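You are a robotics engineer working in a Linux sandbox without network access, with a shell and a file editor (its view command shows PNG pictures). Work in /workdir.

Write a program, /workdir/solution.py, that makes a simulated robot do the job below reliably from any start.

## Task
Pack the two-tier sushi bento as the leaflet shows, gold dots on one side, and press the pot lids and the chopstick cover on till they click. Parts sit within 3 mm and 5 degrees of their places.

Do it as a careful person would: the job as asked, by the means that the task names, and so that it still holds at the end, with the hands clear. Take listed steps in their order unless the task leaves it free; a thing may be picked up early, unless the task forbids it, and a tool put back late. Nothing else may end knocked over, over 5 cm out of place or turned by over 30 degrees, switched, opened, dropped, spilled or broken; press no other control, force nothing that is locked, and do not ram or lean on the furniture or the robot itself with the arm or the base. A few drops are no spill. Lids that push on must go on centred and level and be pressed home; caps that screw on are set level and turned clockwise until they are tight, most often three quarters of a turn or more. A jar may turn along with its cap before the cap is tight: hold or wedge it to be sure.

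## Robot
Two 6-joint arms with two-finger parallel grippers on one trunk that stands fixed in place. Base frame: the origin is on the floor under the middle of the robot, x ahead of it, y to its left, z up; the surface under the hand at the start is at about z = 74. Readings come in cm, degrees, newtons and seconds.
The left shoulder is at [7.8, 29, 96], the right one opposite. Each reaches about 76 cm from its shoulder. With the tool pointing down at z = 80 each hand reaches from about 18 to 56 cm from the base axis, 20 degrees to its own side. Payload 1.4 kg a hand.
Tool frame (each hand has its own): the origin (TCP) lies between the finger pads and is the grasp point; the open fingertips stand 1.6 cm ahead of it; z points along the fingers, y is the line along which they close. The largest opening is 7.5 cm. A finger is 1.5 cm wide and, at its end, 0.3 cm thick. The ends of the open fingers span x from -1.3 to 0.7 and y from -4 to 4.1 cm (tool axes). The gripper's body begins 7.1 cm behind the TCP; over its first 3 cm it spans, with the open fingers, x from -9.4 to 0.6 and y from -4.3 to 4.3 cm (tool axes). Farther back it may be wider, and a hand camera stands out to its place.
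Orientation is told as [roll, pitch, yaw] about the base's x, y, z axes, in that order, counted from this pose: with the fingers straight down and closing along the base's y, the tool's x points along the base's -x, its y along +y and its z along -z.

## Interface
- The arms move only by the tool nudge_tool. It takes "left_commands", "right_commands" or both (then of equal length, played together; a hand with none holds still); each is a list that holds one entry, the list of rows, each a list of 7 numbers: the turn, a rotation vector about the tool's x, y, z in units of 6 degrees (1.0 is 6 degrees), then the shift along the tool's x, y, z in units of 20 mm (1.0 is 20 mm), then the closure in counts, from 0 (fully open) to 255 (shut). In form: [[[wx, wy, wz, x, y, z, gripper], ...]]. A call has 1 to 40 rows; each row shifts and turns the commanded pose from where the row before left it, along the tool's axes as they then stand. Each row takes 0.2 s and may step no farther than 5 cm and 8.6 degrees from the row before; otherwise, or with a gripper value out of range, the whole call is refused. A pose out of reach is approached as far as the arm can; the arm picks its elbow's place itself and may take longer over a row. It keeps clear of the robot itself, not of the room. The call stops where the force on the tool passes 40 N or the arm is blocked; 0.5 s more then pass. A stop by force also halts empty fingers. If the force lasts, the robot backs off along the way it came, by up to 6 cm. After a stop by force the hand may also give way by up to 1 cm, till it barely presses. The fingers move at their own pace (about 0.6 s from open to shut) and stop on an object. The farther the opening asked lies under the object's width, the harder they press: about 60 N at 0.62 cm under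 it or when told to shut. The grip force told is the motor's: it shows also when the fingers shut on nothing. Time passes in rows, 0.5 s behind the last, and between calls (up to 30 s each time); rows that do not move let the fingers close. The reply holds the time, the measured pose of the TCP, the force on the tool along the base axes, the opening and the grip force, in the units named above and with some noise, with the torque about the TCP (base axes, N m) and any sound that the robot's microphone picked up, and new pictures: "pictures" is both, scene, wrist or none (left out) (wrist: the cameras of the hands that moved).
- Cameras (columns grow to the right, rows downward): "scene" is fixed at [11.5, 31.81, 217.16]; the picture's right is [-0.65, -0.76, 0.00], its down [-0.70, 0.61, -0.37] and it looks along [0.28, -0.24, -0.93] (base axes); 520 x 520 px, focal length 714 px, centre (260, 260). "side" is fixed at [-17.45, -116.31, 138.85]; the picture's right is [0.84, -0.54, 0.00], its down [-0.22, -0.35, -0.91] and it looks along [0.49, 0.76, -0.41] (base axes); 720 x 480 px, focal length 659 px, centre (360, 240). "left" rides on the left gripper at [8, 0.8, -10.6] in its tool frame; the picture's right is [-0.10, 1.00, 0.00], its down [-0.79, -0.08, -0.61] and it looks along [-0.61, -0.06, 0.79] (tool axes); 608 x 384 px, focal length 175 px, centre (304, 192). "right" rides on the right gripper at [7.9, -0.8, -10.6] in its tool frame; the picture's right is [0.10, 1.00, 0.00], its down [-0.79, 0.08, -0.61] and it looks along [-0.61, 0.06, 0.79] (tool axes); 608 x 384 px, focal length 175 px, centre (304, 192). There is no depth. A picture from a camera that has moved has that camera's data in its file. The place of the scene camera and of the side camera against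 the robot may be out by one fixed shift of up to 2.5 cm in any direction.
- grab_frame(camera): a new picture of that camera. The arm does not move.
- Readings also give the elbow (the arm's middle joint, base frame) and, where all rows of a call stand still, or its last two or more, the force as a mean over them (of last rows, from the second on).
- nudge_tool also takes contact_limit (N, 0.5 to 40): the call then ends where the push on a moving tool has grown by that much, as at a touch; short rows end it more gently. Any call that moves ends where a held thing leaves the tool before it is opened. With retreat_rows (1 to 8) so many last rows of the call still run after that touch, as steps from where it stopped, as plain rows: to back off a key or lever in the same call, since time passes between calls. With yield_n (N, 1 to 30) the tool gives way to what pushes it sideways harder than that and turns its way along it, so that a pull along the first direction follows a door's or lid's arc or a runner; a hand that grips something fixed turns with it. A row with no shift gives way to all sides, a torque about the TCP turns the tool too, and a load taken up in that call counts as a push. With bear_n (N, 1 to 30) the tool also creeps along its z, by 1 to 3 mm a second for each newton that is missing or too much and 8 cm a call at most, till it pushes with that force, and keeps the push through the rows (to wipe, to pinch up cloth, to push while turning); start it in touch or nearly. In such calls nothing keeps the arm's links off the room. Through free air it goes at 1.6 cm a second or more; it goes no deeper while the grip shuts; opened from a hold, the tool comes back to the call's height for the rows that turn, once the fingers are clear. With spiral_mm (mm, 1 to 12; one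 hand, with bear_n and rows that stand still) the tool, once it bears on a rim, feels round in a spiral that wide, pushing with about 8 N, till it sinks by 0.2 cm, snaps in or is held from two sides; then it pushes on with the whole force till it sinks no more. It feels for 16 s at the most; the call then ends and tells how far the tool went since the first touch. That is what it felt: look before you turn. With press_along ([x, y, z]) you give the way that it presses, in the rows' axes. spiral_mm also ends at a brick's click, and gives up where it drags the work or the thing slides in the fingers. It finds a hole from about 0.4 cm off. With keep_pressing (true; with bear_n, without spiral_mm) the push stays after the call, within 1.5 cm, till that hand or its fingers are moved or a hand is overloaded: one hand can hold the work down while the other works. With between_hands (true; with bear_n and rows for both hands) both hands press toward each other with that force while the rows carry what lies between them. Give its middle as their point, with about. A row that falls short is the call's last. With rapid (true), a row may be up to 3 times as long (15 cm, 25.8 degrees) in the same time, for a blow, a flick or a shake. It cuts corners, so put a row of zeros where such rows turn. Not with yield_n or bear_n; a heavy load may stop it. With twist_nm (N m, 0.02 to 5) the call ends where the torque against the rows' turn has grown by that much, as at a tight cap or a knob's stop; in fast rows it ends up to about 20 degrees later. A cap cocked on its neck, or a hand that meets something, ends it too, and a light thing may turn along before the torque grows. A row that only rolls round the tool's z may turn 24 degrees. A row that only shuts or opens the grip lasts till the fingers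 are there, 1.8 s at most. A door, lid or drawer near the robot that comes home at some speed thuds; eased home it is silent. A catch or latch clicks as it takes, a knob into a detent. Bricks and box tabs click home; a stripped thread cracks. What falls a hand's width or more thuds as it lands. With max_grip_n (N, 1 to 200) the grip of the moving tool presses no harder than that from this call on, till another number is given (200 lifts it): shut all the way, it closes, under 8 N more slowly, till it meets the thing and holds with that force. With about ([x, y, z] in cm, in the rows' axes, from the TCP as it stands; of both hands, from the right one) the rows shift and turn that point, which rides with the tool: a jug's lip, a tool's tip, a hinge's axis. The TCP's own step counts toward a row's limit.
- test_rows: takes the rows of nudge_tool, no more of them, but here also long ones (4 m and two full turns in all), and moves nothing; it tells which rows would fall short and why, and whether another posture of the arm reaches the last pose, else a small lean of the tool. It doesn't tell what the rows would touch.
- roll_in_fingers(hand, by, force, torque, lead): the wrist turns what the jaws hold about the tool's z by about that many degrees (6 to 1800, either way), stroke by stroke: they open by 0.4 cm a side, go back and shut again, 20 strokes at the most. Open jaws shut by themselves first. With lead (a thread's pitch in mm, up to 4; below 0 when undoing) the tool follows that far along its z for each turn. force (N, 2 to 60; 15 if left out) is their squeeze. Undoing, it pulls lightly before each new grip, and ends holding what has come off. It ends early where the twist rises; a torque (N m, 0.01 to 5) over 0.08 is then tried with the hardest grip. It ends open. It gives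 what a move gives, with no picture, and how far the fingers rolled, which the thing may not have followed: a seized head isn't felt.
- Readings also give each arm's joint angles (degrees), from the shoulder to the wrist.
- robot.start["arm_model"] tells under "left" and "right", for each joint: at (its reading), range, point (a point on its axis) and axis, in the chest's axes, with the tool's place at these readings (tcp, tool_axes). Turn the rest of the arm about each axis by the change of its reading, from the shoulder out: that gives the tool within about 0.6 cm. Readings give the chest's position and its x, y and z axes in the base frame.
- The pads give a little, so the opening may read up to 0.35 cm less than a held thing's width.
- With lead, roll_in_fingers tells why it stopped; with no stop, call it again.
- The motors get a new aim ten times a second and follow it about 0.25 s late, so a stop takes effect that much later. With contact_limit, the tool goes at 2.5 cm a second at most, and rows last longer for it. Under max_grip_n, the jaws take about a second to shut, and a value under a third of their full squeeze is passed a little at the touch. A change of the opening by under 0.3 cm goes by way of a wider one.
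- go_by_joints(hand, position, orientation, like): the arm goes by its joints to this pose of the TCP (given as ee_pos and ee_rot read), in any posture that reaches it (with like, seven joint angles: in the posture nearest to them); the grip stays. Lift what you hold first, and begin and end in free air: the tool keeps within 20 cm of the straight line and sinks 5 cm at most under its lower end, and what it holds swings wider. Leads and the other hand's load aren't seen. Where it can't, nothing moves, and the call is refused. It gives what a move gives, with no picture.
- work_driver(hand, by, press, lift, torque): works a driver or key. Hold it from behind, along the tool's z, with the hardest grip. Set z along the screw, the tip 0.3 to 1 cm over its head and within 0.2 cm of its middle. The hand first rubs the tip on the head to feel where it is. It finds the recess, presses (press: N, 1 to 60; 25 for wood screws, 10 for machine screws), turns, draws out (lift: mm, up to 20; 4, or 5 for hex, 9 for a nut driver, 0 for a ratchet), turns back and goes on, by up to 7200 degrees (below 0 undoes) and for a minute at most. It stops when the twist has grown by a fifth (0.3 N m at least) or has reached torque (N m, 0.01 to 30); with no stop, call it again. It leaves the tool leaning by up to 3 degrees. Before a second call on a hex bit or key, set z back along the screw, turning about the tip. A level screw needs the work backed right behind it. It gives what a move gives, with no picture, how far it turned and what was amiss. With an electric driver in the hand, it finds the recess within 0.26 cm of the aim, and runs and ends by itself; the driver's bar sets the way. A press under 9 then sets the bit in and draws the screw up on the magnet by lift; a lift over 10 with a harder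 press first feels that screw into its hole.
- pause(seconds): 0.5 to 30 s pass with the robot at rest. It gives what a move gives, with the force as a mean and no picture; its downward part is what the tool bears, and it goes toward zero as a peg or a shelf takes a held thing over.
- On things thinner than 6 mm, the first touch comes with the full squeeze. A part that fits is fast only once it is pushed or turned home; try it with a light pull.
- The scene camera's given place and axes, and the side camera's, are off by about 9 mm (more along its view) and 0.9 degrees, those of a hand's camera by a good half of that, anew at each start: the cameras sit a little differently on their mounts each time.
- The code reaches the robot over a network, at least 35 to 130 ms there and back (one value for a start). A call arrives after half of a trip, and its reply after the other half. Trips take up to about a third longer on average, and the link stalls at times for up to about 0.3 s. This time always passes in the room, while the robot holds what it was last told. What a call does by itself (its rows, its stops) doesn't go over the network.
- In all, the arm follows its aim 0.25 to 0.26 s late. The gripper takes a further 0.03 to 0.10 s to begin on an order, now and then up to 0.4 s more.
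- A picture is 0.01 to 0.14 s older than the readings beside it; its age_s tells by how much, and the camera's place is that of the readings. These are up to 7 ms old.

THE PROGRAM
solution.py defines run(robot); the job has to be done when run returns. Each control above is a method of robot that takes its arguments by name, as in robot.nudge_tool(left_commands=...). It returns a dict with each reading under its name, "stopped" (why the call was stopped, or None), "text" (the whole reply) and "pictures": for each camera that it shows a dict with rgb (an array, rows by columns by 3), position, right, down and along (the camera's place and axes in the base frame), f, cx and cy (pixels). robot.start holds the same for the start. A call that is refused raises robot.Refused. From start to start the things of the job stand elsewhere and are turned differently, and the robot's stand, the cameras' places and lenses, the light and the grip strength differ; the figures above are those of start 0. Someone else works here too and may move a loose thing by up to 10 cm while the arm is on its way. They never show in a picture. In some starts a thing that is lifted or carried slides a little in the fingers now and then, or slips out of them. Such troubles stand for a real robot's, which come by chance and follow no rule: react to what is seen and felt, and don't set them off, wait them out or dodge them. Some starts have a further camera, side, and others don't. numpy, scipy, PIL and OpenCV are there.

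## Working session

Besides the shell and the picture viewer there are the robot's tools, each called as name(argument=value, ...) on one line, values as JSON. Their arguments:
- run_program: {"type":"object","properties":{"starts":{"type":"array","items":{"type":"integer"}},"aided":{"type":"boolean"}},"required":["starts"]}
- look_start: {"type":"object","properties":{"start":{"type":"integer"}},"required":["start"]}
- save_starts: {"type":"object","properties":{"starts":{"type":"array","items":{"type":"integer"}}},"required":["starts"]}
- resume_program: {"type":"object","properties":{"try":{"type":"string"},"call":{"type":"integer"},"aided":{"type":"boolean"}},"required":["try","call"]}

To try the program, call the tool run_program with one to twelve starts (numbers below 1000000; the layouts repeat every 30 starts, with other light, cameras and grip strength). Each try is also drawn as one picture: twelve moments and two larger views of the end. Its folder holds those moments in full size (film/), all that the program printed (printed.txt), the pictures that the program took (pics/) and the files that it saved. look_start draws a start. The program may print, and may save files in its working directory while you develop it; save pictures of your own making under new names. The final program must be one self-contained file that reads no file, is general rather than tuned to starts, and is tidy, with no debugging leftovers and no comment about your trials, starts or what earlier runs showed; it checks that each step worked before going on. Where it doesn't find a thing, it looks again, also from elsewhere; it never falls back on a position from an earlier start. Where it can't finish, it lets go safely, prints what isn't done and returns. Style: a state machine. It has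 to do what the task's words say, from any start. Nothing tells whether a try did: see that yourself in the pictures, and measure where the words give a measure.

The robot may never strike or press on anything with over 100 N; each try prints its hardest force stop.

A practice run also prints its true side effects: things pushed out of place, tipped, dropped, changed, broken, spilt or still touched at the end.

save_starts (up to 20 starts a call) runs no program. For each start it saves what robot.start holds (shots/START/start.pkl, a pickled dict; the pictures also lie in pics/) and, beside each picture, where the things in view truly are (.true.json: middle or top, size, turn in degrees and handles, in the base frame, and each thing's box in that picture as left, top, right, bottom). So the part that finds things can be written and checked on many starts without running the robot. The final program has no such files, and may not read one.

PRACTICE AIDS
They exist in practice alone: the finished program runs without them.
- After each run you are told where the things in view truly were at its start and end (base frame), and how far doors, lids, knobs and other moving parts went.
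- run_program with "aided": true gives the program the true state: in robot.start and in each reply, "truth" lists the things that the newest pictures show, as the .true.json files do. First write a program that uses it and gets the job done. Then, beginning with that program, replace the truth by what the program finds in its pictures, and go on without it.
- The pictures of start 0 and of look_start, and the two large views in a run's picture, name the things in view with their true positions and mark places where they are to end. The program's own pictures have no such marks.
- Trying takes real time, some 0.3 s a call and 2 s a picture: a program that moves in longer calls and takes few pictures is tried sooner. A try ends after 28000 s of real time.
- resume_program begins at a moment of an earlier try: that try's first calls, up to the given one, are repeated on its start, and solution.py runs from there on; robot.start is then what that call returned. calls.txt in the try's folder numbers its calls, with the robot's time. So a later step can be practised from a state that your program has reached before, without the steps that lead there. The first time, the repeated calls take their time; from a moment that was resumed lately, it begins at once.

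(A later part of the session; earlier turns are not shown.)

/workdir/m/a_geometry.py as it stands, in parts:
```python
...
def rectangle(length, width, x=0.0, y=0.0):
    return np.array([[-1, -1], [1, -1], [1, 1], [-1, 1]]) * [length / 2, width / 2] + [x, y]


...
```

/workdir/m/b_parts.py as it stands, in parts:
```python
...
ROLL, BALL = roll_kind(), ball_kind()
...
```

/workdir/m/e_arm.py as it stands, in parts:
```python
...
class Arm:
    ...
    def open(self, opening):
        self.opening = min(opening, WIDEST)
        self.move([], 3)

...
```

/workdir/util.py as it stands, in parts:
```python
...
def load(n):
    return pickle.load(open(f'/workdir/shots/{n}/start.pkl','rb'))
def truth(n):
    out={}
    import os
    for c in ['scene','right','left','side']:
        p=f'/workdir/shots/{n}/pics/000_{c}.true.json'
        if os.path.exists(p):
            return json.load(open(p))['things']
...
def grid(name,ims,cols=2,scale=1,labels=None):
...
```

```bash
cd /workdir && cat m/e_arm.py m/f_sight.py m/g_space.py
```

```text
# ------------------------------------------------------------------------------------- the arms

class Trouble(Exception):
    """Something did not go as planned."""


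def camera_pose(picture):
    pose = shift(*picture['position'])
    pose[:3, :3] = Rotation.from_matrix(np.array([picture[axis] for axis in ('right', 'down', 'along')]).T).as_matrix()
    return pose


def miss(pose, goal):
    """How far a pose is from a goal: sideways, upward and in degrees."""
    offset = pose[:3, 3] - goal[:3, 3]
    return norm(offset[:2]), offset[2], norm(step_of(inverse(goal) @ pose)[3:]) / DEG


class Arm:
    """One arm with its hand and camera. Poses are true ones, as far as the model knows them; aim is
    the commanded pose, which the soft joints trail."""

    def __init__(self, robot, model, side):
        self.robot, self.side = robot, side
        self.outward = 1 if side == 'left' else -1
        self.foot = (6.0, 30.0 * self.outward)
        self.rest = np.array([85 * self.outward, -15, 100, 85, 0, 0])
        self.tool = Tool(model, self.foot)
        self.take(robot.start)
        self.aim, self.opening = self.tool.reading, WIDEST
        mount = inverse(self.aim) @ camera_pose(robot.start['pictures'][side])
        self.camera = Node(model, self.tool, mount, spread(0.3, 0.6, 0.5, 0.5))
        self.gain = self.held = None

    def take(self, reply):
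        pose = shift(*reply[self.side + '_ee_pos'])
        pose[:3, :3] = Rotation.from_euler('xyz', reply[self.side + '_ee_rot'], degrees=True).as_matrix()
        self.tool.read(pose @ DOWN)
        self.reply, self.width = reply, reply[self.side + '_width']

    def pose(self):
        return self.tool.world()

    def resting(self):
        return np.abs(self.tool.angles - self.rest).max() < 5

    def play(self, aims, hold=1, **options):
        """Commands these poses, one a row, and holds the last for some rows. Tells why it stopped, if it did."""
        rows, closure = [], float(np.clip(255 * (1 - self.opening / WIDEST), 0, 255))
        for aim in list(aims) + [aims[-1] if aims else self.aim] * hold:
            step = step_of(inverse(self.aim) @ aim)
            rows.append([*map(float, step[3:] / (6 * DEG)), *map(float, step[:3] / 2), closure])
            self.aim = aim
        for first in range(0, len(rows), 40):
            self.take(self.robot.nudge_tool(**{self.side + '_commands': [rows[first:first + 40]]}, **options))
            if self.reply['stopped']:
                self.aim = self.tool.reading
                return self.reply['stopped']
        return None

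    def move(self, aims, hold=1, **options):
        stopped = self.play(aims, hold, **options)
        if stopped:
            raise Trouble(f'the {self.side} arm stopped: {stopped}')

    def swing(self, waypoints):
        """Goes through free air by way of these joint angles."""
        aims = [self.aim]
        for q in waypoints:
            start = backward(self.foot, aims[-1])
            poses = [forward(self.foot, between)[0] for between in np.linspace(start, q, 7)]
            steps = np.array([step_of(inverse(a) @ b) for a, b in zip(poses, poses[1:])])
            count = math.ceil(6 * max(norm(steps[:, :3]).max() / 3, norm(steps[:, 3:]).max() / (7 * DEG)) + 1e-6)
            aims += [forward(self.foot, between)[0] for between in np.linspace(start, q, count + 1)[1:]]
        self.move(aims[1:])

    def line(self, pose, pace):
        """The aims that take the tool straight to a pose, with the aim as far ahead as it is now."""
        end = self.tool.reading_for(pose) @ inverse(self.tool.reading) @ self.aim
        step = step_of(inverse(self.aim) @ end)
        count = math.ceil(max(norm(step[:3]) / pace, norm(step[3:]) / (4 * DEG)) + 1e-6)
        angles = backward(self.foot, np.array([self.aim @ pose_of(step * (k + 1) / count) for k in range(count)]))
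        return [forward(self.foot, q)[0] for q in np.clip(angles, JOINT_LOW, JOINT_HIGH)]

    def slide(self, pose, pace=1.0):
        self.move(self.line(pose, pace))

    def settle(self, pose, sideways=0.05, upward=0.1, tries=8):
        """Corrects the aim till the tool is at the pose."""
        for _ in range(tries):
            aside, above, turned = miss(self.pose(), pose)
            if aside < sideways and abs(above) < upward and turned < 8 * sideways:
                return
            if miss(self.tool.reading, self.aim)[0] > 1.5 or abs(miss(self.tool.reading, self.aim)[1]) > 2.0:
                raise Trouble(f'the {self.side} hand is held back')
            self.slide(pose)

    def open(self, opening):
        self.opening = min(opening, WIDEST)
        self.move([], 3)

    def shut(self, squeeze):
        self.opening = 0.0
        self.move([], 6, max_grip_n=squeeze)

    def picture(self):
        self.move([], 1, pictures='wrist')
        return self.reply['pictures'][self.side]

    def view(self, picture):
        view = View(picture, self.gain, self.camera.world())
        hide_gripper(view, inverse(self.camera.pose), self.width)
        return view


# ------------------------------------------------------------------------- keeping track by sight

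def rest_spread(kind):
    """How well the pose of a part is known that was found lying about; food may lie on a mat or on its edge."""
    if kind in (*MAKI.values(), ROLL, BALL):
        return spread(0.5, 0.3, 8, 8)
    if kind in (DIVIDER, CHOPSTICK):
        return spread(0.5, 0.1, 1.5, 4)
    return spread(0.5, 0.03, 0.2, 4)


def rest_height(kind):
    return TABLE + {DIVIDER: 0.4, CHOPSTICK: 1.2}.get(kind, 0.3 if kind in (*MAKI.values(), ROLL, BALL) else 0.0)


def match(model, view, camera, part, least=0.5):
    """Corrects the model by a part's outlines in a view. Tells whether they are where the model
    allows, or gives None if too little of them is in sight."""
    relative, _, prior = model.relation(part, camera)
    doubt = math.sqrt(np.trace(prior[:3, :3]) / 2)
    blur = doubt * view.focal / norm(relative[:3, 3])
    start, view.pose, pose = np.zeros(6), camera.world(), part.world()
    if blur > 4 and lean_of(pose) < 25:
        turned = min(3 * math.sqrt(prior[5, 5]) / DEG, part.kind.period / 2)
        yaws = yaw_of(pose) + np.linspace(-turned, turned, 1 + 2 * int(turned * part.kind.radius / 40))
        rivals = [other for other in model.parts if other.kind is part.kind and other is not part]
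        reach = min([3 * doubt] + [norm(other.world()[:2, 3] - pose[:2, 3]) / 2 for other in rivals])
        hit = search([view], part.kind, pose[2, 3], pose[:2, 3] - reach, pose[:2, 3] + reach,
                     yaws if len(yaws) > 1 else [yaw_of(pose)])[0]
        if hit.score > 0.25:
            found = upright(hit.x, hit.y, pose[2, 3], hit.yaw) @ turn('z', -yaw_of(pose)) @ shift(*-pose[:3, 3]) @ pose
            start = step_of(inverse(pose) @ found)
    fit = model.fit(view, camera, part, start, (9, 6, 4, 3, 2) if blur > 2 else (5, 3, 2))
    surprise = fit.step @ np.linalg.solve(prior, fit.step)
    log('    match', part, fit.seen, '%.2f' % fit.share, 'chi %.0f' % surprise, 'blur %.1f' % blur, fit.step * [1, 1, 1, 57, 57, 57])  #D
    if fit.seen < 15:
        return None
    if fit.share < least or surprise > 25:
        return False
    model.absorb(part, camera, fit)
    read_mark(model, view, camera, part)
    return True


def track(model, view, camera, part):
    """Like match, but allows that the part has been pushed a little, or has slid in the fingers."""
    result = match(model, view, camera, part)
    held = isinstance(part.parent, Tool)
    for size in (0.4, 1.5):
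        if result is False:
            covariance = model.covariance.copy()
            lean = 10 * size if held or part.kind.radius < 6 else 0
            model.loosen(part, spread(size, size * (1 if held else 0.2 if lean else 0), lean, 25 * size / part.kind.radius))
            result = bool(match(model, view, camera, part, 0.6))
            if not result:
                model.covariance = covariance
    return result


def read_mark(model, view, camera, part):
    """Gathers evidence on which way round a part lies, and turns it in the model if need be."""
    mark, view.pose = part.kind.mark, camera.world()
    if mark is None:
        return
    for sense in (1, -1):
        pose = part.world() @ turn('z', 90 - 90 * sense)
        points = place(pose, mark.points)
        sight = view.pose[:3, 3] - points.mean(0)
        pixels = view.project(points)[None]
        sharp = sight @ pose[:3, :3] @ mark.facing / norm(sight) ** 2 * view.focal > 3
        if sharp and sample(view.clear, pixels).min() > 0.99 and model.visible(part, view.pose[:3, 3], points).all():
            part.facing += sense * np.clip(sample(view.shows(mark.colours), pixels).mean() * 3 - 1, -1, 1)
    if part.facing < 0:
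        part.spin(180)
        part.facing *= -1


# -------------------------------------------------------------------------------- the work space

Grasp = namedtuple('Grasp', 'pose width cost')
SHELF = Body([box((-20, 16), (-45, 45), (TABLE, 88))])
WHOLE_TABLE = np.array([16.0, -95.0]), np.array([90.0, 55.0])
PITCHES = (15, 5, 25, -5, 33, 40, 46, 50, -15)


class Workspace:
    """The table with its parts, the arms and the cameras: looks, finds things and finds ways."""

    def __init__(self, robot):
        self.robot, self.model = robot, Model()
        self.arms = self.right, self.left = Arm(robot, self.model, 'right'), Arm(robot, self.model, 'left')
        picture = robot.start['pictures']['scene']
        self.overhead = Node(self.model, None, camera_pose(picture), spread(1.8, 2.0, 1.0, 1.0))
        self.overhead_gain = colour_gain([picture])
        self.scene, self.recent = None, []

    # Room to move

    def gaps(self, body, pose, reach, ignore=()):
        """The gaps, up to reach, between a body at this pose and the things about it."""
        corners = place(pose, body.corners)
        low, high = corners.min(0) - reach, corners.max(0) + reach
        gaps = [SHELF.gap(body, pose, reach)]
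        for part in self.model.parts:
            at = part.world()
            near = (np.maximum(low - at[:3, 3], at[:3, 3] - high) < part.kind.radius + part.kind.height).all()
            if near and part not in ignore and not isinstance(part.parent, Tool):
                gaps.append(part.kind.body.gap(body, inverse(at) @ pose, reach + 1.5) - 1.5 if part.kind is LEAFLET
                            else part.kind.body.gap(body, inverse(at) @ pose, reach))
        return np.array(gaps), low[2] + reach - TABLE

    def room(self, arm, pose, reach):
        """How much room, up to reach, the hand and what it holds have with the tool at this pose."""
        bodies = [(hand_body(round(max(arm.width, arm.opening), 1)), pose)]
        if arm.held:
            bodies.append((arm.held.kind.body, pose @ arm.held.pose))
        gaps = [self.gaps(body, at, reach) for body, at in bodies]
        return min(min(between.min(), above - 0.6) for between, above in gaps)

    def hover(self, arm, pose, least=3.0):
        """The lowest pose above this one that has room all round."""
        for height in np.arange(least, 14):
            if self.room(arm, shift(z=height) @ pose, 1.2) >= 1.1:
                break
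        return shift(z=height) @ pose

    def route(self, arm, end):
        """Joint angles by way of which the arm gets through free air to these, as low as may be."""
        start = arm.tool.angles
        ends = [arm.tool.pose_at(q) for q in (start, end)]
        spare = min([1.0] + [self.room(arm, pose, 1.0) - 0.3 for pose in ends])
        for rise, pull in ((0, 0), (2, 0), (5, 0), (8, 0), (3, 15), (8, 15), (13, 0), (13, 30)):
            height = min(pose[2, 3] for pose in ends) + rise
            above = [np.clip(arm.tool.angles_for(shift(z=max(height - pose[2, 3], 0)) @ pose), JOINT_LOW + JOINT_SPARE,
                             JOINT_HIGH - JOINT_SPARE) for pose in ends]
            middle = (above[0] + above[1]) / 2 + pull * np.array([0, -1, 1.2, -0.2, 0, 0])
            way = [start, above[0], np.clip(middle, JOINT_LOW, JOINT_HIGH), above[1], end]
            between = (q for a, b in zip(way, way[1:]) for q in np.linspace(a, b, 2 + int(np.abs(b - a).max() / 2))[1:])
            if all(self.room(arm, arm.tool.pose_at(q), 1.1) >= spare for q in between):
                return way[1:]
        raise Trouble(f'no free way for the {arm.side} arm')

    def travel(self, arm, pose):
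        for other in self.arms:
            if other is not arm:
                self.park(other)
        arm.swing(self.route(arm, np.clip(arm.tool.angles_for(pose), JOINT_LOW, JOINT_HIGH)))

    def park(self, arm):
        if not arm.resting():
            arm.swing(self.route(arm, arm.rest))

    # Looking

    def look(self, arm, *wanted):
        """Takes a picture by a hand's camera and corrects the model by the parts near it, the
        wanted ones first. Tells for each of those what track tells."""
        view, model = arm.view(arm.picture()), self.model
        for part in model.parts:
            if part is arm.held:
                model.loosen(part, spread(0.05, 0.05, 1.0, 0.7))
            elif part in wanted:
                model.loosen(part, spread(0.03, 0, 0, 0.2))
        results = [track(model, view, arm.camera, part) for part in wanted]
        for part in model.parts:
            middle = place(inverse(arm.camera.world()), part.world()[None, :3, 3])[0]
            if part not in wanted and middle[2] > 0 and norm(middle) < 18 + 1.5 * part.kind.radius and part.kind.outlines:
                match(model, view, arm.camera, part, 0.6)
        view.pose = arm.camera.world()
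        self.recent = self.recent[-5:] + [view]
        snap(self, view, arm.camera, wanted, results)  #D
        return results

    def viewpoint(self, arm, point, distance, spin=0.0, side=0.0):
        """A pose from which the hand's camera sees a point from about this far."""
        bearing = math.degrees(math.atan2(point[1] - arm.foot[1], point[0] - arm.foot[0]))
        choices = [(farther, tilt) for farther in (0, 3, 6, 10, 15, 22, 30) for tilt in (0, 12, 24, 36, 48)]
        for farther, tilt in sorted(choices, key=lambda choice: choice[0] + (choice[1] / 15) ** 2):
            sight = (distance + farther) * np.array([0.26, 0, -0.97]) + [-8, 0, 10.6]
            pose = upright(*point, bearing) @ turn('y', -tilt) @ turn('x', side) @ turn('z', spin) @ DOWN @ shift(*sight)
            if np.isfinite(strain(arm.tool.angles_for(pose))) and self.room(arm, pose, 3.0) >= 2.4:
                return pose
        return None

    def nearest_arm(self, point):
        return min(self.arms, key=lambda arm: norm(point[:2] - arm.foot))

    def look_from_above(self):
        for arm in self.arms:
            self.park(arm)
        picture = self.robot.grab_frame(camera='scene')['pictures']['scene']
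        self.scene = View(picture, self.overhead_gain, self.overhead.world())

    def calibrate(self, arm, tier):
        """Learns an arm's errors, and its camera's mount and colours, from views of a tier."""
        shots = []
        for distance, spin, side in ((27, 0, 0), (25, 30, 8), (22, 70, 0), (20, 15, -10), (23, -30, 8), (21, -70, 0),
                                     (19, -15, -8), (25, 0, 15)):
            pose = self.viewpoint(arm, tier.world()[:3, 3] + 2 * UP, distance, spin, side)
            if pose is not None:
                self.travel(arm, pose)
                shots.append((arm.picture(), arm.reply))
        pictures = [picture for picture, _ in shots]
        arm.gain = colour_gain(pictures)
        found = fit_fingers(self.model, pictures, arm.gain, arm.camera, arm.width)
        log('fingers', arm.side, found, len(shots))  #D
        matches = 0
        for picture, reply in shots:
            arm.take(reply)
            view = arm.view(picture)
            matches += bool(match(self.model, view, arm.camera, tier))
            for part in self.model.parts:
                if matches > 1 and part is not tier and part.kind.outlines:
                    match(self.model, view, arm.camera, part, 0.6)
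            snap(self, view, arm.camera, [tier], [matches])  #D
        log('errors', arm.side, arm.tool.errors, matches)  #D
        return matches >= 4

    # Finding things

    def candidates(self, kind, views, count=1, yaws=None):
        """The best places for a part of this kind in what the known parts leave free of the views."""
        self.scene.pose = self.overhead.world()
        return search([view.without(self.model.parts) for view in views], kind, rest_height(kind), *WHOLE_TABLE, yaws, count)

    def add(self, kind, hit, doubt=0.0):
        log('found', kind.name, np.array(hit))  #D
        return Part(self.model, kind, upright(hit.x, hit.y, rest_height(kind), hit.yaw),
                    rest_spread(kind) + spread(doubt, 0, 0, 0))

    def find_tiers(self):
        """Finds the leaflet and the large parts, and with them the place of the overhead camera."""
        self.add(LEAFLET, self.candidates(LEAFLET, [self.scene], yaws=np.arange(-125, -54, 2.5))[0])
        hits, shares = self.candidates(LID, [self.scene], 2), []
        for hit in hits:
            for kind in (BLACK_TIER, LID):
                part = self.add(kind, hit)
                hit = search([self.scene], kind, TABLE, part.pose[:2, 3] - 3, part.pose[:2, 3] + 3, hit.yaw + np.arange(-4, 5, 2))[0]
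                part.pose = upright(hit.x, hit.y, TABLE, hit.yaw)
                shares.append(self.model.fit(self.scene, self.overhead, part, np.zeros(6), (4, 3, 2)).share + hit.score)
                self.model.parts.remove(part)
        log('black or lid', np.array(shares))  #D
        if shares[0] + shares[3] < shares[1] + shares[2]:
            hits.reverse()
        parts = [self.add(BLACK_TIER, hits[0], 3), self.add(LID, hits[1], 3)]
        parts.append(self.add(RED_TIER, self.candidates(RED_TIER, [self.scene], yaws=np.arange(0, 180, 4))[0], 3))
        for part in parts:
            match(self.model, self.scene, self.overhead, part, 0.4)
        return parts[0]

    def find(self, kind, count, views):
        """Adds up to so many parts of a kind to the model."""
        yaws = np.arange(0, 180, 2.5) if kind in (DIVIDER, CHOPSTICK) else None
        return [self.add(kind, hit) for hit in self.candidates(kind, views, count, yaws) if hit.score > 0.2]

    # Planning

    def effort(self, arm, part, pose, grasp, spare, limit=np.inf):
        """The least cost, and the tool's pose for it, of holding a part so at this pose, in any
        turn that leaves the part as it is. spare is how much wider than the part the fingers open."""
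        tools = pose @ part.kind.turns @ grasp.pose
        costs = (strain(arm.tool.angles_for(tools)) + strain(arm.tool.angles_for(shift(z=4.5) @ tools))) / 2
        best = limit, None
        for k in np.argsort(costs):
            if costs[k] >= best[0]:
                break
            ignore = () if np.allclose(pose, part.world()) else (part,)
            gaps, above = self.gaps(hand_body(round(min(grasp.width + spare, WIDEST), 1)), tools[k], 0.6, ignore)
            cost = costs[k] + 4 * np.square(1 - gaps / 0.6).sum()
            if gaps.min() > 0.08 and above > 0.08 and cost < best[0]:
                best = cost, tools[k]
        return best if best[1] is not None else (np.inf, None)

    def best_grasp(self, arm, part, start, end, limit=np.inf):
        """The cost and the grasp with which an arm best takes a part from one pose to another."""
        best = limit, None
        for grip in part.kind.grips:
            for pitch in PITCHES:
                pose = upright(*grip.point, grip.heading) @ turn('y', -pitch) @ DOWN @ shift(z=-PINCH)
                grasp = Grasp(pose, grip.width, grip.cost + ((pitch - 12) / 28) ** 2)
                cost = grasp.cost
                for at, spare in ((start, 1.6), (end, 0.8)):
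                    if cost < best[0]:
                        cost += self.effort(arm, part, at, grasp, spare, best[0] - cost)[0]
                if cost < best[0]:
                    best = cost, grasp
        return best if best[1] else (np.inf, None)
```

```bash
cd /workdir && cat dev.py src/t_survey.py build.py lib.py util.py
```

```text
# ---- development only
import pickle, time, os
np.set_printoptions(suppress=True, linewidth=220, precision=2)
DEV = dict(n=0, calls=0, file=None, replies=[], t0=time.time(), snap=True, truth={})
def log(*a):
    if DEV['file'] is None: DEV['file'] = open('log.txt', 'w')
    print('%4d' % DEV['calls'], *a, file=DEV['file'], flush=True)
def snap(space, view, camera, wanted, results):
    DEV['n'] += 1
    log('  snap', DEV['n'], [str(p) for p in wanted], results)
    if not DEV['snap']: return
    s = 2; model = space.model; view.pose = camera.world()
    im = cv2.resize((255 * (np.clip(view.rgb, 0, 255) / 255) ** .8).astype(np.uint8), None, fx=s, fy=s, interpolation=cv2.INTER_CUBIC)
    for p in model.parts:
        rel = inverse(view.pose) @ p.world()
        if view.focal < 400 and norm(rel[:3, 3]) > 45: continue
        for o in p.kind.outlines or [Outline(p.kind.blocks[0], ())]:
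            P, A = outline_points(view, o, rel)
            if len(P) < 3: continue
            P = P[model.visible(p, view.pose[:3, 3], place(p.world(), P))]; X = place(rel, P)
            for u in np.clip((view.pixels(X[X[:, 2] > 2]) + .5) * s - .5, -9999, 9999): cv2.circle(im, (int(u[0] * 16), int(u[1] * 16)), 8, (0, 255, 255), -1, cv2.LINE_AA, 4)
    cv2.putText(im, '%d c%d %s %s' % (DEV['n'], DEV['calls'], [str(p) for p in wanted], results), (4, 24), 0, .8, (255, 255, 0), 2)
    cv2.imwrite('s%03d.jpg' % DEV['n'], im[..., ::-1], [cv2.IMWRITE_JPEG_QUALITY, 82])
class Recorder:
    def __init__(s, robot): s.robot = robot; s.Refused = robot.Refused; s.start = robot.start; s.keep('start', {}, robot.start)
    def keep(s, name, args, o):
        DEV['replies'].append((name, args, dict(o, pictures={c: dict(p, rgb=None) for c, p in (o.get('pictures') or {}).items()})))
        extra = [l for l in o['text'].split('\n') if l.split(':')[0] not in o and 'joints allow' not in l and 'pics/' not in l and 'picture' not in l[:30]] if name != 'start' else []
        odd = {k: v for k, v in o.items() if k not in s.start and k != 'truth'}
        if extra or o['stopped'] or odd: log('REPLY', o['stopped'], extra, odd)
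    def __getattr__(s, name):
        def call(**args):
            DEV['calls'] += 1; o = getattr(s.robot, name)(**args); s.keep(name, args, o); return o
        return call
_run = run
def run(robot):
    try: _run(Recorder(robot))
    finally:
        log('real time', time.time() - DEV['t0'], 'cpu', time.process_time())
        if DEV['snap'] is True: pickle.dump(DEV['replies'], open('replies.pkl', 'wb'))
def run(robot):
    space = Workspace(robot)
    space.look_from_above()
    tier = space.find_tiers()
    snap(space, space.scene, space.overhead, [], [])
    for arm in space.arms: log('CAL', space.calibrate(arm, tier))
    for kind, count in [(COVER, 1), (DIVIDER, 3), (CHOPSTICK, 2)] + [(k, 2) for k in MAKI.values()] + [(BALL, 1), (ROLL, 1), (CHILLI_POT, 1), (PEANUT_POT, 1), (POT_LID, 2)]:
        space.find(kind, count, [space.scene])
    snap(space, space.scene, space.overhead, [], [])
    for p in space.model.parts: log('PART', p, p.world()[:3, 3], '%.1f' % yaw_of(p.world()), p.facing)
    space.park(space.left)
import glob,sys,re
src=''.join(open(f).read() for f in sorted(glob.glob('/workdir/m/*.py')))
if sys.argv[1:2]==['final']:
    src=''.join(l for l in src.splitlines(True) if not l.rstrip().endswith('#D'))
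else:
    src+=''.join('\n'+open(f).read() for f in sys.argv[1:])+open('/workdir/dev.py').read()
open('/workdir/solution.py','w').write(src); compile(src,'s','exec'); print(len(src.splitlines()),'lines')
import glob,time,pickle,json
from util import load,truth,save,log,pics,grid,gam,rlog,S7
import numpy as np
np.set_printoptions(suppress=True,linewidth=220,precision=2)
exec(compile(''.join(open(f).read() for f in sorted(glob.glob('/workdir/m/*.py'))),'all','exec'))
TK={'black bento tier':BLACK_TIER,'red bento tier':RED_TIER,'bento divider':DIVIDER,'carrot maki':MAKI['carrot'],'avocado maki':MAKI['avocado'],'cabbage maki':MAKI['cabbage'],'rice paper roll':ROLL,'rice ball':BALL,'peanut sauce pot':PEANUT_POT,'chilli sauce pot':CHILLI_POT,'bento lid':LID}
def campose(p):
    T=shift(*p['position']); T[:3,:3]=Rotation.from_matrix(np.array([p['right'],p['down'],p['along']]).T).as_matrix(); return T
PAL=dict(table=(110,80,50),black=(0,0,0),glare=(70,70,120),red=(220,0,0),pink=(255,130,130),green=(0,140,0),nori=(0,70,70),rice=(255,255,150),sheen=(150,120,110),cream=(200,255,220),white=(255,255,255),gold=(255,200,0),bamboo=(0,200,255),carrot=(255,120,0),avocado=(140,255,0),cabbage=(255,0,255))
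def classimg(v): return sum(v.shows((n,))[...,None]*np.float32(PAL[n]) for n in COLOURS)
def toolpose(o,h):
    T=shift(*o[h+'_ee_pos']); T[:3,:3]=Rotation.from_euler('xyz',o[h+'_ee_rot'],degrees=True).as_matrix()@DOWN[:3,:3]; return T
FEET={'left':(6,30),'right':(6,-30)}
def overlay(model,view,camera,parts=None,s=2,blocks=False):
    im=cv2.resize(gam(np.clip(view.rgb,0,255),.8),None,fx=s,fy=s,interpolation=cv2.INTER_CUBIC); view.pose=camera.world()
    cs,_=cv2.findContours((view.clear<.5).astype(np.uint8),cv2.RETR_LIST,cv2.CHAIN_APPROX_SIMPLE); cv2.polylines(im,[c*s for c in cs],True,(0,0,255),1)
    for p in parts or model.parts:
        rel=inverse(view.pose)@p.world()
        if blocks:
            for b in p.kind.blocks:
                for e in b.edges:
                    X=place(rel,e)
                    if X[:,2].min()>1: cv2.polylines(im,[(np.clip((view.pixels(X)+.5)*s-.5,-9999,9999)*16).astype(np.int32)],False,(0,255,255),1,cv2.LINE_AA,4)
            continue
        for o in p.kind.outlines:
            P,A=outline_points(view,o,rel)
            if len(P)<3: continue
            P=P[model.visible(p,view.pose[:3,3],place(p.world(),P))]; X=place(rel,P)
            for u in (view.pixels(X[X[:,2]>2])+.5)*s-.5: cv2.circle(im,(int(u[0]*16),int(u[1]*16)),10,(0,255,255),-1,cv2.LINE_AA,4)
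    return im
import pickle, json, numpy as np, cv2
from PIL import Image
def load(n):
    return pickle.load(open(f'/workdir/shots/{n}/start.pkl','rb'))
def truth(n):
    out={}
    import os
    for c in ['scene','right','left','side']:
        p=f'/workdir/shots/{n}/pics/000_{c}.true.json'
        if os.path.exists(p):
            return json.load(open(p))['things']
def save(name,img):
    Image.fromarray(np.clip(img,0,255).astype(np.uint8)).save('/workdir/v/'+name+'.png')
def log(run):
    import glob
    return pickle.load(open(glob.glob(f'/workdir/runs/{run}*/log.pkl')[0],'rb'))
def pics(L):
    return [(e['tag'],c,p,e) for e in L for c,p in (e['o'].get('pictures') or {}).items()]
def grid(name,ims,cols=2,scale=1,labels=None):
    ims=[cv2.resize(i,None,fx=scale,fy=scale,interpolation=cv2.INTER_CUBIC) if scale!=1 else i.copy() for i in ims]
    H=max(i.shape[0] for i in ims);W=max(i.shape[1] for i in ims)
    out=np.zeros((H*((len(ims)+cols-1)//cols),W*cols,3),np.uint8)
    for k,i in enumerate(ims):
        i=np.ascontiguousarray(np.clip(i,0,255).astype(np.uint8))
        if i.ndim==2: i=cv2.cvtColor(i,cv2.COLOR_GRAY2RGB)
        if labels: cv2.putText(i,str(labels[k]),(3,14),0,0.45,(255,255,0),1)
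        out[k//cols*H:k//cols*H+i.shape[0],k%cols*W:k%cols*W+i.shape[1]]=i
    save(name,out)
def gam(i,g=0.6): return (255*(i/255.)**g).astype(np.uint8)
def camM(p): return np.array(p['position'],float),np.array([p['right'],p['down'],p['along']],float).T
def ray(p,uv):
    C,M=camM(p); uv=np.atleast_2d(uv)
    return C,np.c_[(uv[:,0]+.5-p['cx'])/p['f'],(uv[:,1]+.5-p['cy'])/p['f'],np.ones(len(uv))]@M.T
def onplane(p,uv,z):
    C,d=ray(p,uv); return C+d*((z-C[2])/d[:,2:3])
def proj(p,X):
    C,M=camM(p); Y=(np.atleast_2d(X)-C)@M
    return Y[:,:2]/Y[:,2:]*p['f']+[p['cx']-.5,p['cy']-.5]
def rlog(run,st):
    return pickle.load(open(f'/workdir/runs/{run}_start{st}/log.pkl','rb'))
S7=[0,3,7,12,17,24,26,28]
```

```bash
cd /workdir && cat runs/010_start7/log.txt | cut -c1-200 | head -80; ls runs/010_start7; ls runs
```

```text
   1 REPLY None [] {'left_mean force': [0.14, -0.2, -0.14], 'right_mean force': [0.04, -0.16, -0.1], "right joints allow a turn about the tool's z of": [130.0, -130.0]}
   2 REPLY None [] {'left_mean force': [0.08, 0.83, 0.59], 'right_mean force': [0.07, -0.23, 0.29], "left joints allow a turn about the tool's z of": [130.0, -130.0]}
   3 REPLY None [] {'taken': ''}
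   3 found leaflet [  0.67  79.45 -14.45 -95.  ]
   3 found black tier [  0.48  44.35 -41.45  94.52]
   3 found lid [  0.36  44.05 -40.4   94.52]
   3 found black tier [ 0.45 19.15  3.55 83.18]
   3 found lid [ 0.42 18.85  2.8  81.18]
   3 black or lid [0.6  0.75 0.5  0.66]
   3 found black tier [  0.48  44.35 -41.45  94.52]
   3 found lid [ 0.45 19.15  3.55 83.18]
   3 found red tier [  0.86  61.   -42.35  92.  ]
   3     match black tier 61 0.24 chi 1 blur 19.7 [ 1.54 -0.47 -0.37 -0.19 -0.19 -3.08]
   3     match lid 74 0.22 chi 4 blur 19.7 [ 0.6  -1.11  0.07 -0.09 -0.08  7.81]
   3     match red tier 61 0.88 chi 1 blur 19.9 [ 0.08 -0.18 -0.22 -0.9  -0.27  0.66]
   3   snap 1 [] []
   4 REPLY None [] {'left_mean force': [-0.09, 0.12, -0.2], 'right_mean force': [-0.62, 0.33, -0.18], "right joints allow a turn about the tool's z of": [120.0, -120.0]}
   5 REPLY None [] {'left_mean force': [0.12, 0.55, 0.37], 'right_mean force': [-1.01, 0.04, -0.29], "right joints allow a turn about the tool's z of": [120.0, -120.0]}
   6 REPLY None [] {'left_mean force': [0.42, 0.22, 0.62], 'right_mean force': [0.81, 0.3, 0.39], "right joints allow a turn about the tool's z of": [150.0, -80.0]}
   7 REPLY None [] {'left_mean force': [0.61, 0.46, 0.46], 'right_mean force': [0.66, -0.2, -0.04], "right joints allow a turn about the tool's z of": [150.0, -80.0]}
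   8 REPLY None [] {'left_mean force': [-0.06, 0.35, 0.28], 'right_mean force': [1.88, -0.58, 0.09], "right joints allow a turn about the tool's z of": [190.0, -50.0]}
   9 REPLY None [] {'left_mean force': [0.19, 0.61, 0.43], 'right_mean force': [1.01, -0.25, -0.19], "right joints allow a turn about the tool's z of": [190.0, -50.0]}
  10 REPLY None [] {'left_mean force': [0.22, -0.07, 0.11], 'right_mean force': [-2.2, 0.53, -0.49], "right joints allow a turn about the tool's z of": [130.0, -110.0]}
  11 REPLY None [] {'left_mean force': [0.35, 0.24, 0.16], 'right_mean force': [-0.28, 0.02, 0.1], "right joints allow a turn about the tool's z of": [130.0, -110.0]}
  12 REPLY None [] {'left_mean force': [0.21, 0.54, 0.0], 'right_mean force': [2.13, -0.76, 0.12], "right joints allow a turn about the tool's z of": [100.0, -140.0]}
  13 REPLY None [] {'left_mean force': [0.08, 0.4, 0.4], 'right_mean force': [0.89, -0.41, 0.12], "right joints allow a turn about the tool's z of": [100.0, -140.0]}
  14 REPLY None [] {'left_mean force': [0.29, -0.22, 0.24], 'right_mean force': [1.68, -0.98, -0.01], "right joints allow a turn about the tool's z of": [50.0, -190.0]}
  15 REPLY None [] {'left_mean force': [0.05, 0.34, -0.1], 'right_mean force': [0.77, -0.24, 0.0], "right joints allow a turn about the tool's z of": [50.0, -190.0]}
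  16 REPLY None [] {'left_mean force': [0.27, 0.32, 0.32], 'right_mean force': [-0.77, 0.07, 0.16], "right joints allow a turn about the tool's z of": [100.0, -140.0]}
  17 REPLY None [] {'left_mean force': [0.56, 0.47, 0.17], 'right_mean force': [-0.79, 0.15, -0.12], "right joints allow a turn about the tool's z of": [100.0, -140.0]}
  18 REPLY None [] {'left_mean force': [0.17, 0.37, 0.36], 'right_mean force': [-1.04, 0.24, -0.34], "right joints allow a turn about the tool's z of": [130.0, -110.0]}
  19 REPLY None [] {'left_mean force': [0.38, 0.38, 0.32], 'right_mean force': [-0.07, 0.12, -0.52], "right joints allow a turn about the tool's z of": [130.0, -110.0]}
  19 fingers right True 8
  19     match black tier 110 0.89 chi 53 blur 22.0 [ 1.35 -0.1  -3.02  0.58 -2.21 -0.13]
  19   snap 2 ['black tier'] [0]
  19     match black tier 116 0.89 chi 54 blur 23.6 [ 1.21 -0.18 -3.07  0.29 -1.19 -0.76]
  19   snap 3 ['black tier'] [0]
  19     match black tier 129 0.46 chi 0 blur 26.7 [-1.17  1.51 -0.04 -0.25 -0.19 -0.84]
  19   snap 4 ['black tier'] [0]
  19     match black tier 121 0.50 chi 1 blur 28.5 [ 2.93  1.64 -0.11  1.06 -1.4  -0.75]
  19   snap 5 ['black tier'] [0]
  19     match black tier 136 0.49 chi 1 blur 25.9 [ 2.54  1.17  0.03  0.99 -0.97 -1.02]
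  19   snap 6 ['black tier'] [0]
  19     match black tier 102 0.54 chi 1 blur 28.0 [ 3.19  0.63 -0.05  0.88 -0.78 -0.82]
  19   snap 7 ['black tier'] [1]
  19     match black tier 128 0.51 chi 6 blur 5.1 [ 0.11  0.61 -0.29 -0.21 -1.15  0.56]
  19     match lid 0 0.00 chi 0 blur 13.5 [0. 0. 0. 0. 0. 0.]
  19     match red tier 54 0.91 chi 2 blur 13.8 [ 1.14 -1.95  0.29 -0.16 -0.08 -0.77]
  19   snap 8 ['black tier'] [2]
  19     match black tier 124 0.30 chi 4 blur 2.3 [-0.15  0.47 -0.26  0.79  0.14 -0.  ]
  19     match lid 0 0.00 chi 0 blur 10.9 [0. 0. 0. 0. 0. 0.]
  19     match red tier 45 0.76 chi 1 blur 2.1 [-0.21  0.05 -0.13  0.18  0.35  0.08]
  19   snap 9 ['black tier'] [2]
  19 errors right [-0.   -0.3   0.11 -0.83 -1.74  2.22 -0.1  -0.03 -0.01  0.09  0.06 -0.01  0.01  0.03  0.08 -0.07] 2
  19 CAL False
  20 REPLY None [] {"right joints allow a turn about the tool's z of": [130.0, -130.0]}
  21 REPLY None [] {"left joints allow a turn about the tool's z of": [120.0, -120.0]}
  22 REPLY None [] {'left_mean force': [-1.88, 2.13, -0.23], 'right_mean force': [0.55, -0.39, 0.54], "left joints allow a turn about the tool's z of": [120.0, -120.0]}
  23 REPLY None [] {'left_mean force': [-0.45, 1.4, -0.12], 'right_mean force': [0.49, -0.38, -0.07], "left joints allow a turn about the tool's z of": [120.0, -120.0]}
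  24 REPLY None [] {'left_mean force': [0.36, -0.75, -0.31], 'right_mean force': [0.2, -0.25, 0.12], "left joints allow a turn about the tool's z of": [150.0, -80.0]}
  25 REPLY None [] {'left_mean force': [0.9, -1.43, 0.13], 'right_mean force': [0.05, -0.53, 0.22], "left joints allow a turn about the tool's z of": [150.0, -80.0]}
  26 REPLY None [] {'left_mean force': [-0.94, 1.73, 0.38], 'right_mean force': [-0.12, -0.37, -0.13], "left joints allow a turn about the tool's z of": [40.0, -50.0]}
  27 REPLY None [] {'left_mean force': [-0.48, 0.77, 0.28], 'right_mean force': [0.37, -0.63, -0.05], "left joints allow a turn about the tool's z of": [40.0, -50.0]}
  28 REPLY None [] {'left_mean force': [-0.22, 0.31, -0.46], 'right_mean force': [0.02, -0.38, 0.15], "left joints allow a turn about the tool's z of": [130.0, -110.0]}
  29 REPLY None [] {'left_mean force': [-0.3, 0.29, -0.26], 'right_mean force': [0.28, -0.49, 0.31], "left joints allow a turn about the tool's z of": [130.0, -110.0]}
  30 REPLY None [] {'left_mean force': [-0.08, -1.03, -0.15], 'right_mean force': [0.35, -0.32, 0.12], "left joints allow a turn about the tool's z of": [90.0, -140.0]}
  31 REPLY None [] {'left_mean force': [0.42, -0.97, 0.01], 'right_mean force': [0.36, -0.12, 0.3], "left joints allow a turn about the tool's z of": [90.0, -140.0]}
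  32 REPLY None [] {'left_mean force': [1.26, -2.74, -0.35], 'right_mean force': [0.29, -0.09, 0.35], "left joints allow a turn about the tool's z of": [50.0, -190.0]}
  33 REPLY None [] {'left_mean force': [0.51, -1.51, 0.11], 'right_mean force': [0.04, -0.38, 0.5], "left joints allow a turn about the tool's z of": [50.0, -190.0]}
  34 REPLY None [] {'left_mean force': [0.74, -1.78, 0.0], 'right_mean force': [0.07, -0.41, 0.36], "left joints allow a turn about the tool's z of": [100.0, -130.0]}
  35 REPLY None [] {'left_mean force': [0.46, -0.9, 0.59], 'right_mean force': [0.13, -0.59, 0.39], "left joints allow a turn about the tool's z of": [100.0, -130.0]}
  36 REPLY None [] {'left_mean force': [0.41, -1.34, -0.2], 'right_mean force': [-0.36, -0.26, 0.12], "left joints allow a turn about the tool's z of": [120.0, -110.0]}
  37 REPLY None [] {'left_mean force': [0.28, -0.47, 0.23], 'right_mean force': [0.48, 0.0, 0.25], "left joints allow a turn about the tool's z of": [120.0, -110.0]}
  37 fingers left True 8
  37 real time 39.30361247062683 cpu 3.874900769
calls.txt
film
film.png
log.txt
pics
printed.txt
replies.pkl
s001.jpg
s002.jpg
s003.jpg
s004.jpg
s005.jpg
s006.jpg
s007.jpg
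s008.jpg
s009.jpg
solution.py
002_start1
004_start3
005_start19
006_start19
007_start0
007_start12
007_start17
007_start24
007_start26
007_start28
007_start3
007_start7
008_start0
009_start3
010_start1
010_start7
```

View /workdir/start0/pics/000_scene.png

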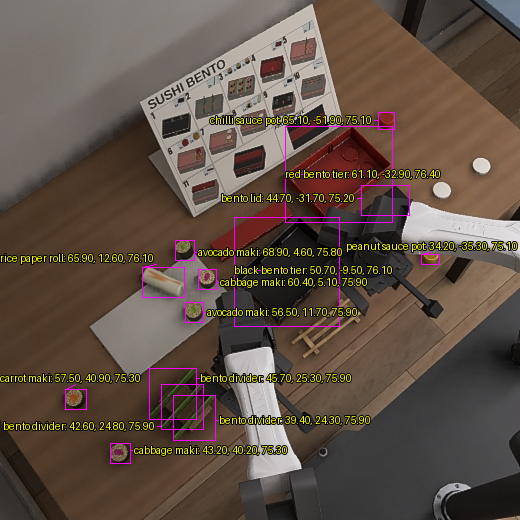

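View /workdir/runs/010_start7/s001.jpg

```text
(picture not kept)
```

```bash
cd /workdir && cp -r m bak/m_1945 && cat leaf7.py && cat leaf6.py | head -60; python3 -c "
from util import *
for t in truth(7): print(t)
" | cut -c1-220
```

```text
from lib import *
R,out=pickle.load(open('v/cellsreg.pkl','rb'))
az,el=np.radians(20),np.radians(50)
def draw(X):
    X=np.atleast_2d(X).astype(float); u=X[:,0]*np.cos(az)+X[:,1]*np.sin(az); d=-X[:,0]*np.sin(az)+X[:,1]*np.cos(az)
    return np.c_[u,-(d*np.sin(el)+X[:,2]*np.cos(el))]*40+[500,560]
im=np.ascontiguousarray(np.clip(R[8],0,255).astype(np.uint8))
def ln(P,c=(0,200,255),closed=True): cv2.polylines(im,[(draw(P)*16).astype(np.int32)],closed,c,1,cv2.LINE_AA,4)
R3=lambda o,z:np.c_[o,np.full(len(o),z)]
ln(R3(rectangle(20,13.5),8.4))
for y in(-2.8,2.8): ln(R3(circle(1.95,6.5,y),4.5+2.4))
ln([[3.25,-6.25,7.6],[3.25,6.25,7.6]])
for x in(-6.5,-1.4):
    ln([[x,0,4.5],[x,0,12]],(0,0,255)); 
    for z in (4.5,6,7.5,9,10.5): ln([[x-.3,0,z],[x+.3,0,z]],(0,0,255))
grid('a',[im[40:860],cv2.resize(np.clip(out[9],0,255).astype(np.uint8),None,fx=1,fy=1)],2,.9)
from util import *
from scipy.optimize import least_squares
res=pickle.load(open('v/cells.pkl','rb'))
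cells={i+1:(22+230*(i%5),88+243*(i//5)) for i in range(11)}
out={}
for c in (3,4,8,9,6,7):
    ims=[r[0].astype(np.float32) for r in res[c]]
    ref=ims[1]; g=lambda i:cv2.GaussianBlur(cv2.cvtColor(i,cv2.COLOR_RGB2GRAY),(0,0),2)
    acc=[ref]
    for i in (ims[0],ims[2]):
        cc,Hm=cv2.findTransformECC(g(ref),g(i),np.eye(3,dtype=np.float32),cv2.MOTION_HOMOGRAPHY,(3,100,1e-6),None,5)
        acc.append(cv2.warpPerspective(i,Hm,ref.shape[1::-1],flags=cv2.INTER_CUBIC|cv2.WARP_INVERSE_MAP,borderMode=cv2.BORDER_REPLICATE))
    out[c]=np.mean(acc,0)
# register each to the drawing model
az,el=np.radians(20),np.radians(50)
S=40
def draw(X,az=az,el=el):
    X=np.atleast_2d(X).astype(float)
    u=X[:,0]*np.cos(az)+X[:,1]*np.sin(az); d=-X[:,0]*np.sin(az)+X[:,1]*np.cos(az)
    return np.c_[u,-(d*np.sin(el)+X[:,2]*np.cos(el))]*S+[500,560]
init={3:([(185,72),(730,222),(592,572),(48,422)],4.2),8:([(185,42),(722,192),(592,612),(52,467)],8.4)}
a,b=10,6.75
def fit(c,top,uv,skip=()):
    X=np.array([[-a,b,top],[a,b,top],[a,-b,0],[-a,-b,0]])
    Hm=cv2.getPerspectiveTransform(np.float32(draw(X)),np.float32(uv))
    segs=[((-a,b,top),(a,b,top)),((a,b,top),(a,b,0)),((a,b,0),(a,-b,0)),((a,-b,0),(-a,-b,0)),((-a,-b,0),(-a,-b,top)),((-a,-b,top),(-a,b,top))]
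    gr=cv2.cvtColor(out[c],cv2.COLOR_RGB2GRAY)
    for it in range(4):
        o=cv2.warpPerspective(gr,Hm,(1000,900),flags=cv2.INTER_CUBIC|cv2.WARP_INVERSE_MAP)
        P=[];N=[];Q=[]
        for k,(A,B) in enumerate(segs):
            A,B=draw(A)[0],draw(B)[0]; t=(B-A)/np.linalg.norm(B-A); n=np.array([t[1],-t[0]])
            for f in np.linspace(.15,.85,25):
                p=A+(B-A)*f; s=np.arange(-16,16.1,.5); G=np.float32(p+s[:,None]*n)
                v=cv2.remap(o,G[None,:,0],G[None,:,1],cv2.INTER_LINEAR)[0]; d=np.gradient(v); w=np.clip(d-.5*d.max(),0,None)
                P.append(p-(n*0.1*S if k in(1,4) else 0));N.append(n);Q.append(p+n*(w@s)/w.sum())
        P,N,Q=map(np.array,(P,N,Q))
        def Hx(x): 
            T=np.array([[400,0,500],[0,400,450],[0,0,1.]]); return T@(np.eye(3)+np.r_[x,0].reshape(3,3))@np.linalg.inv(T)
        r=least_squares(lambda x:((cv2.perspectiveTransform((P+N*1.5)[None],Hx(x))[0]-Q)*N).sum(1),np.zeros(8),loss='soft_l1')
        Hm=Hm@Hx(r.x)
    print(c,np.round(r.fun.reshape(6,-1).mean(1),1),np.abs(r.fun).mean())
    return cv2.warpPerspective(out[c],Hm,(1000,900),flags=cv2.INTER_CUBIC|cv2.WARP_INVERSE_MAP),Hm
R={}
for c,(uv,top) in init.items(): R[c],Hm=fit(c,top,uv)
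pickle.dump((R,out),open('v/cellsreg.pkl','wb'))
o=R[3]
for X in [(x,y,6.3) for x in(-6.5,0,6.5) for y in (-2.8,2.8)]:
    p=draw(X)[0]; yy,xx=np.mgrid[:900,:1000]; w=(((xx-p[0])/78)**2+((yy-p[1])/62)**2<1)
    f=o[...,0]+o[...,1]-2*o[...,2]; f=np.maximum(f,3*(o[...,0]-o[...,1]))
    m=cv2.morphologyEx(((f>40)&w).astype(np.uint8),cv2.MORPH_CLOSE,np.ones((9,9)))>0
    print(X,np.round(p,1),np.round([xx[m].mean(),yy[m].mean()]-p,1))
    red=(o[...,0]-o[...,1]>70)&(np.abs(xx-p[0])<35)&(yy>p[1]+70)&(yy<p[1]+140)&(o[...,1]<70)
    print('   arrow',np.round([xx[red].mean(),yy[red].mean()]-p,1))
grid('a',[R[8][60:,:],cv2.resize(out[9],None,fx=1.25,fy=1.25)],2,.9)
{'name': 'black bento tier', 'centre': [46.2, -16.7, 76.1], 'size': [20.0, 13.5, 4.2], 'yaw': -91.0, 'tilt': 0, 'foot_top_z': [74.0, 78.2], 'box': [184, 205, 296, 307]}
{'name': 'red bento tier', 'centre': [61.6, -41.4, 76.4], 'size': [20.0, 13.5, 4.8], 'yaw': -89.0, 'tilt': 0, 'foot_top_z': [74.0, 78.8], 'box': [45, 205, 162, 306]}
{'name': 'bento divider', 'centre': [34.9, 23.3, 75.9], 'size': [12.5, 0.3, 3.1], 'yaw': -100.0, 'tilt': 0, 'foot_top_z': [74.4, 77.5], 'box': [405, 288, 458, 331]}
{'name': 'bento divider', 'centre': [38.0, 22.7, 75.9], 'size': [12.5, 0.3, 3.1], 'yaw': -100.0, 'tilt': 0, 'foot_top_z': [74.4, 77.5], 'box': [395, 299, 448, 342]}
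{'name': 'bento divider', 'centre': [41.2, 22.1, 75.9], 'size': [12.5, 0.3, 3.1], 'yaw': -100.0, 'tilt': 0, 'foot_top_z': [74.4, 77.5], 'box': [386, 310, 439, 354]}
{'name': 'carrot maki', 'centre': [37.9, -0.9, 75.8], 'size': [3.6, 3.6, 2.6], 'yaw': 60.0, 'tilt': 0, 'foot_top_z': [74.5, 77.1], 'box': [315, 253, 332, 271]}
{'name': 'carrot maki', 'centre': [62.8, 18.6, 75.9], 'size': [3.6, 3.6, 2.6], 'yaw': -128.0, 'tilt': 0, 'foot_top_z': [74.6, 77.2], 'box': [335, 406, 355, 425]}
{'name': 'avocado maki', 'centre': [28.6, 28.2, 75.3], 'size': [3.6, 3.6, 2.6], 'yaw': -89.0, 'tilt': 0, 'foot_top_z': [74.0, 76.6], 'box': [454, 288, 475, 306]}
{'name': 'avocado maki', 'centre': [47.9, 28.7, 75.6], 'size': [3.6, 3.6, 2.6], 'yaw': 63.0, 'tilt': 11, 'foot_top_z': [73.9, 77.3], 'box': [414, 368, 436, 388]}
{'name': 'cabbage maki', 'centre': [58.3, 3.6, 75.9], 'size': [3.6, 3.6, 2.6], 'yaw': -97.0, 'tilt': 0, 'foot_top_z': [74.6, 77.2], 'box': [283, 346, 301, 364]}
{'name': 'cabbage maki', 'centre': [32.3, 7.0, 75.6], 'size': [3.6, 3.6, 2.6], 'yaw': 66.0, 'tilt': 11, 'foot_top_z': [74.0, 77.3], 'box': [358, 253, 375, 269]}
{'name': 'rice paper roll', 'centre': [71.9, 19.8, 75.5], 'size': [3.4, 9.0, 3.0], 'yaw': -172.0, 'tilt': 0, 'foot_top_z': [74.0, 77.0], 'box': [304, 443, 351, 478]}
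{'name': 'rice ball', 'centre': [47.0, 6.5, 75.9], 'size': [5.0, 4.8, 2.6], 'yaw': 15.0, 'tilt': 0, 'foot_top_z': [74.6, 77.2], 'box': [318, 302, 344, 327]}
{'name': 'peanut sauce pot', 'centre': [42.0, -57.7, 75.1], 'size': [3.4, 3.4, 2.2], 'yaw': 164.0, 'tilt': 0, 'foot_top_z': [74.0, 76.2], 'box': [93, 143, 110, 160]}
{'name': 'chilli sauce pot', 'centre': [32.5, -37.9, 75.1], 'size': [3.4, 3.4, 2.2], 'yaw': -124.0, 'tilt': 0, 'foot_top_z': [74.0, 76.2], 'box': [188, 152, 203, 170]}
{'name': 'bento lid', 'centre': [44.5, -40.7, 75.2], 'size': [20.0, 13.5, 2.5], 'yaw': -85.0, 'tilt': 0, 'foot_top_z': [74.0, 76.5], 'box': [102, 154, 208, 241]}
```

```bash
cd /workdir && cat > leaf8.py <<'E'
from lib import *
R,out=pickle.load(open('v/cellsreg.pkl','rb'))
az,el=np.radians(20),np.radians(50)
def draw(X):
    X=np.atleast_2d(X).astype(float); u=X[:,0]*np.cos(az)+X[:,1]*np.sin(az); d=-X[:,0]*np.sin(az)+X[:,1]*np.cos(az)
    return np.c_[u,-(d*np.sin(el)+X[:,2]*np.cos(el))]*40+[500,560]
im=np.ascontiguousarray(np.clip(R[8],0,255).astype(np.uint8))
def ln(P,c=(0,200,255),closed=True): cv2.polylines(im,[(draw(P)*16).astype(np.int32)],closed,c,1,cv2.LINE_AA,4)
R3=lambda o,z:np.c_[o,np.full(len(o),z)]
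ln(R3(rectangle(20,13.5),8.4))
def hull(kind,x,y,z):
    P=draw(kind.outlines[0].solid.points+[x,y,z]); cv2.polylines(im,[(cv2.convexHull(np.float32(P))*16).astype(np.int32)],True,(0,0,255),1,cv2.LINE_AA,4)
import sys
a=list(map(float,sys.argv[1:]))
hull(ROLL,*a[:3]); hull(BALL,*a[3:6]); ln(R3(rectangle(1.8,2.0,a[3],a[4]-1.4),a[5]+2.6),(255,0,0))
grid('a',[im[40:860],cv2.resize(np.clip(out[9],0,255).astype(np.uint8),None,fx=1,fy=1)],2,.9)
E
python3 leaf8.py -6.3 0 8 -0.8 0 8
```

```text
(no output)
```

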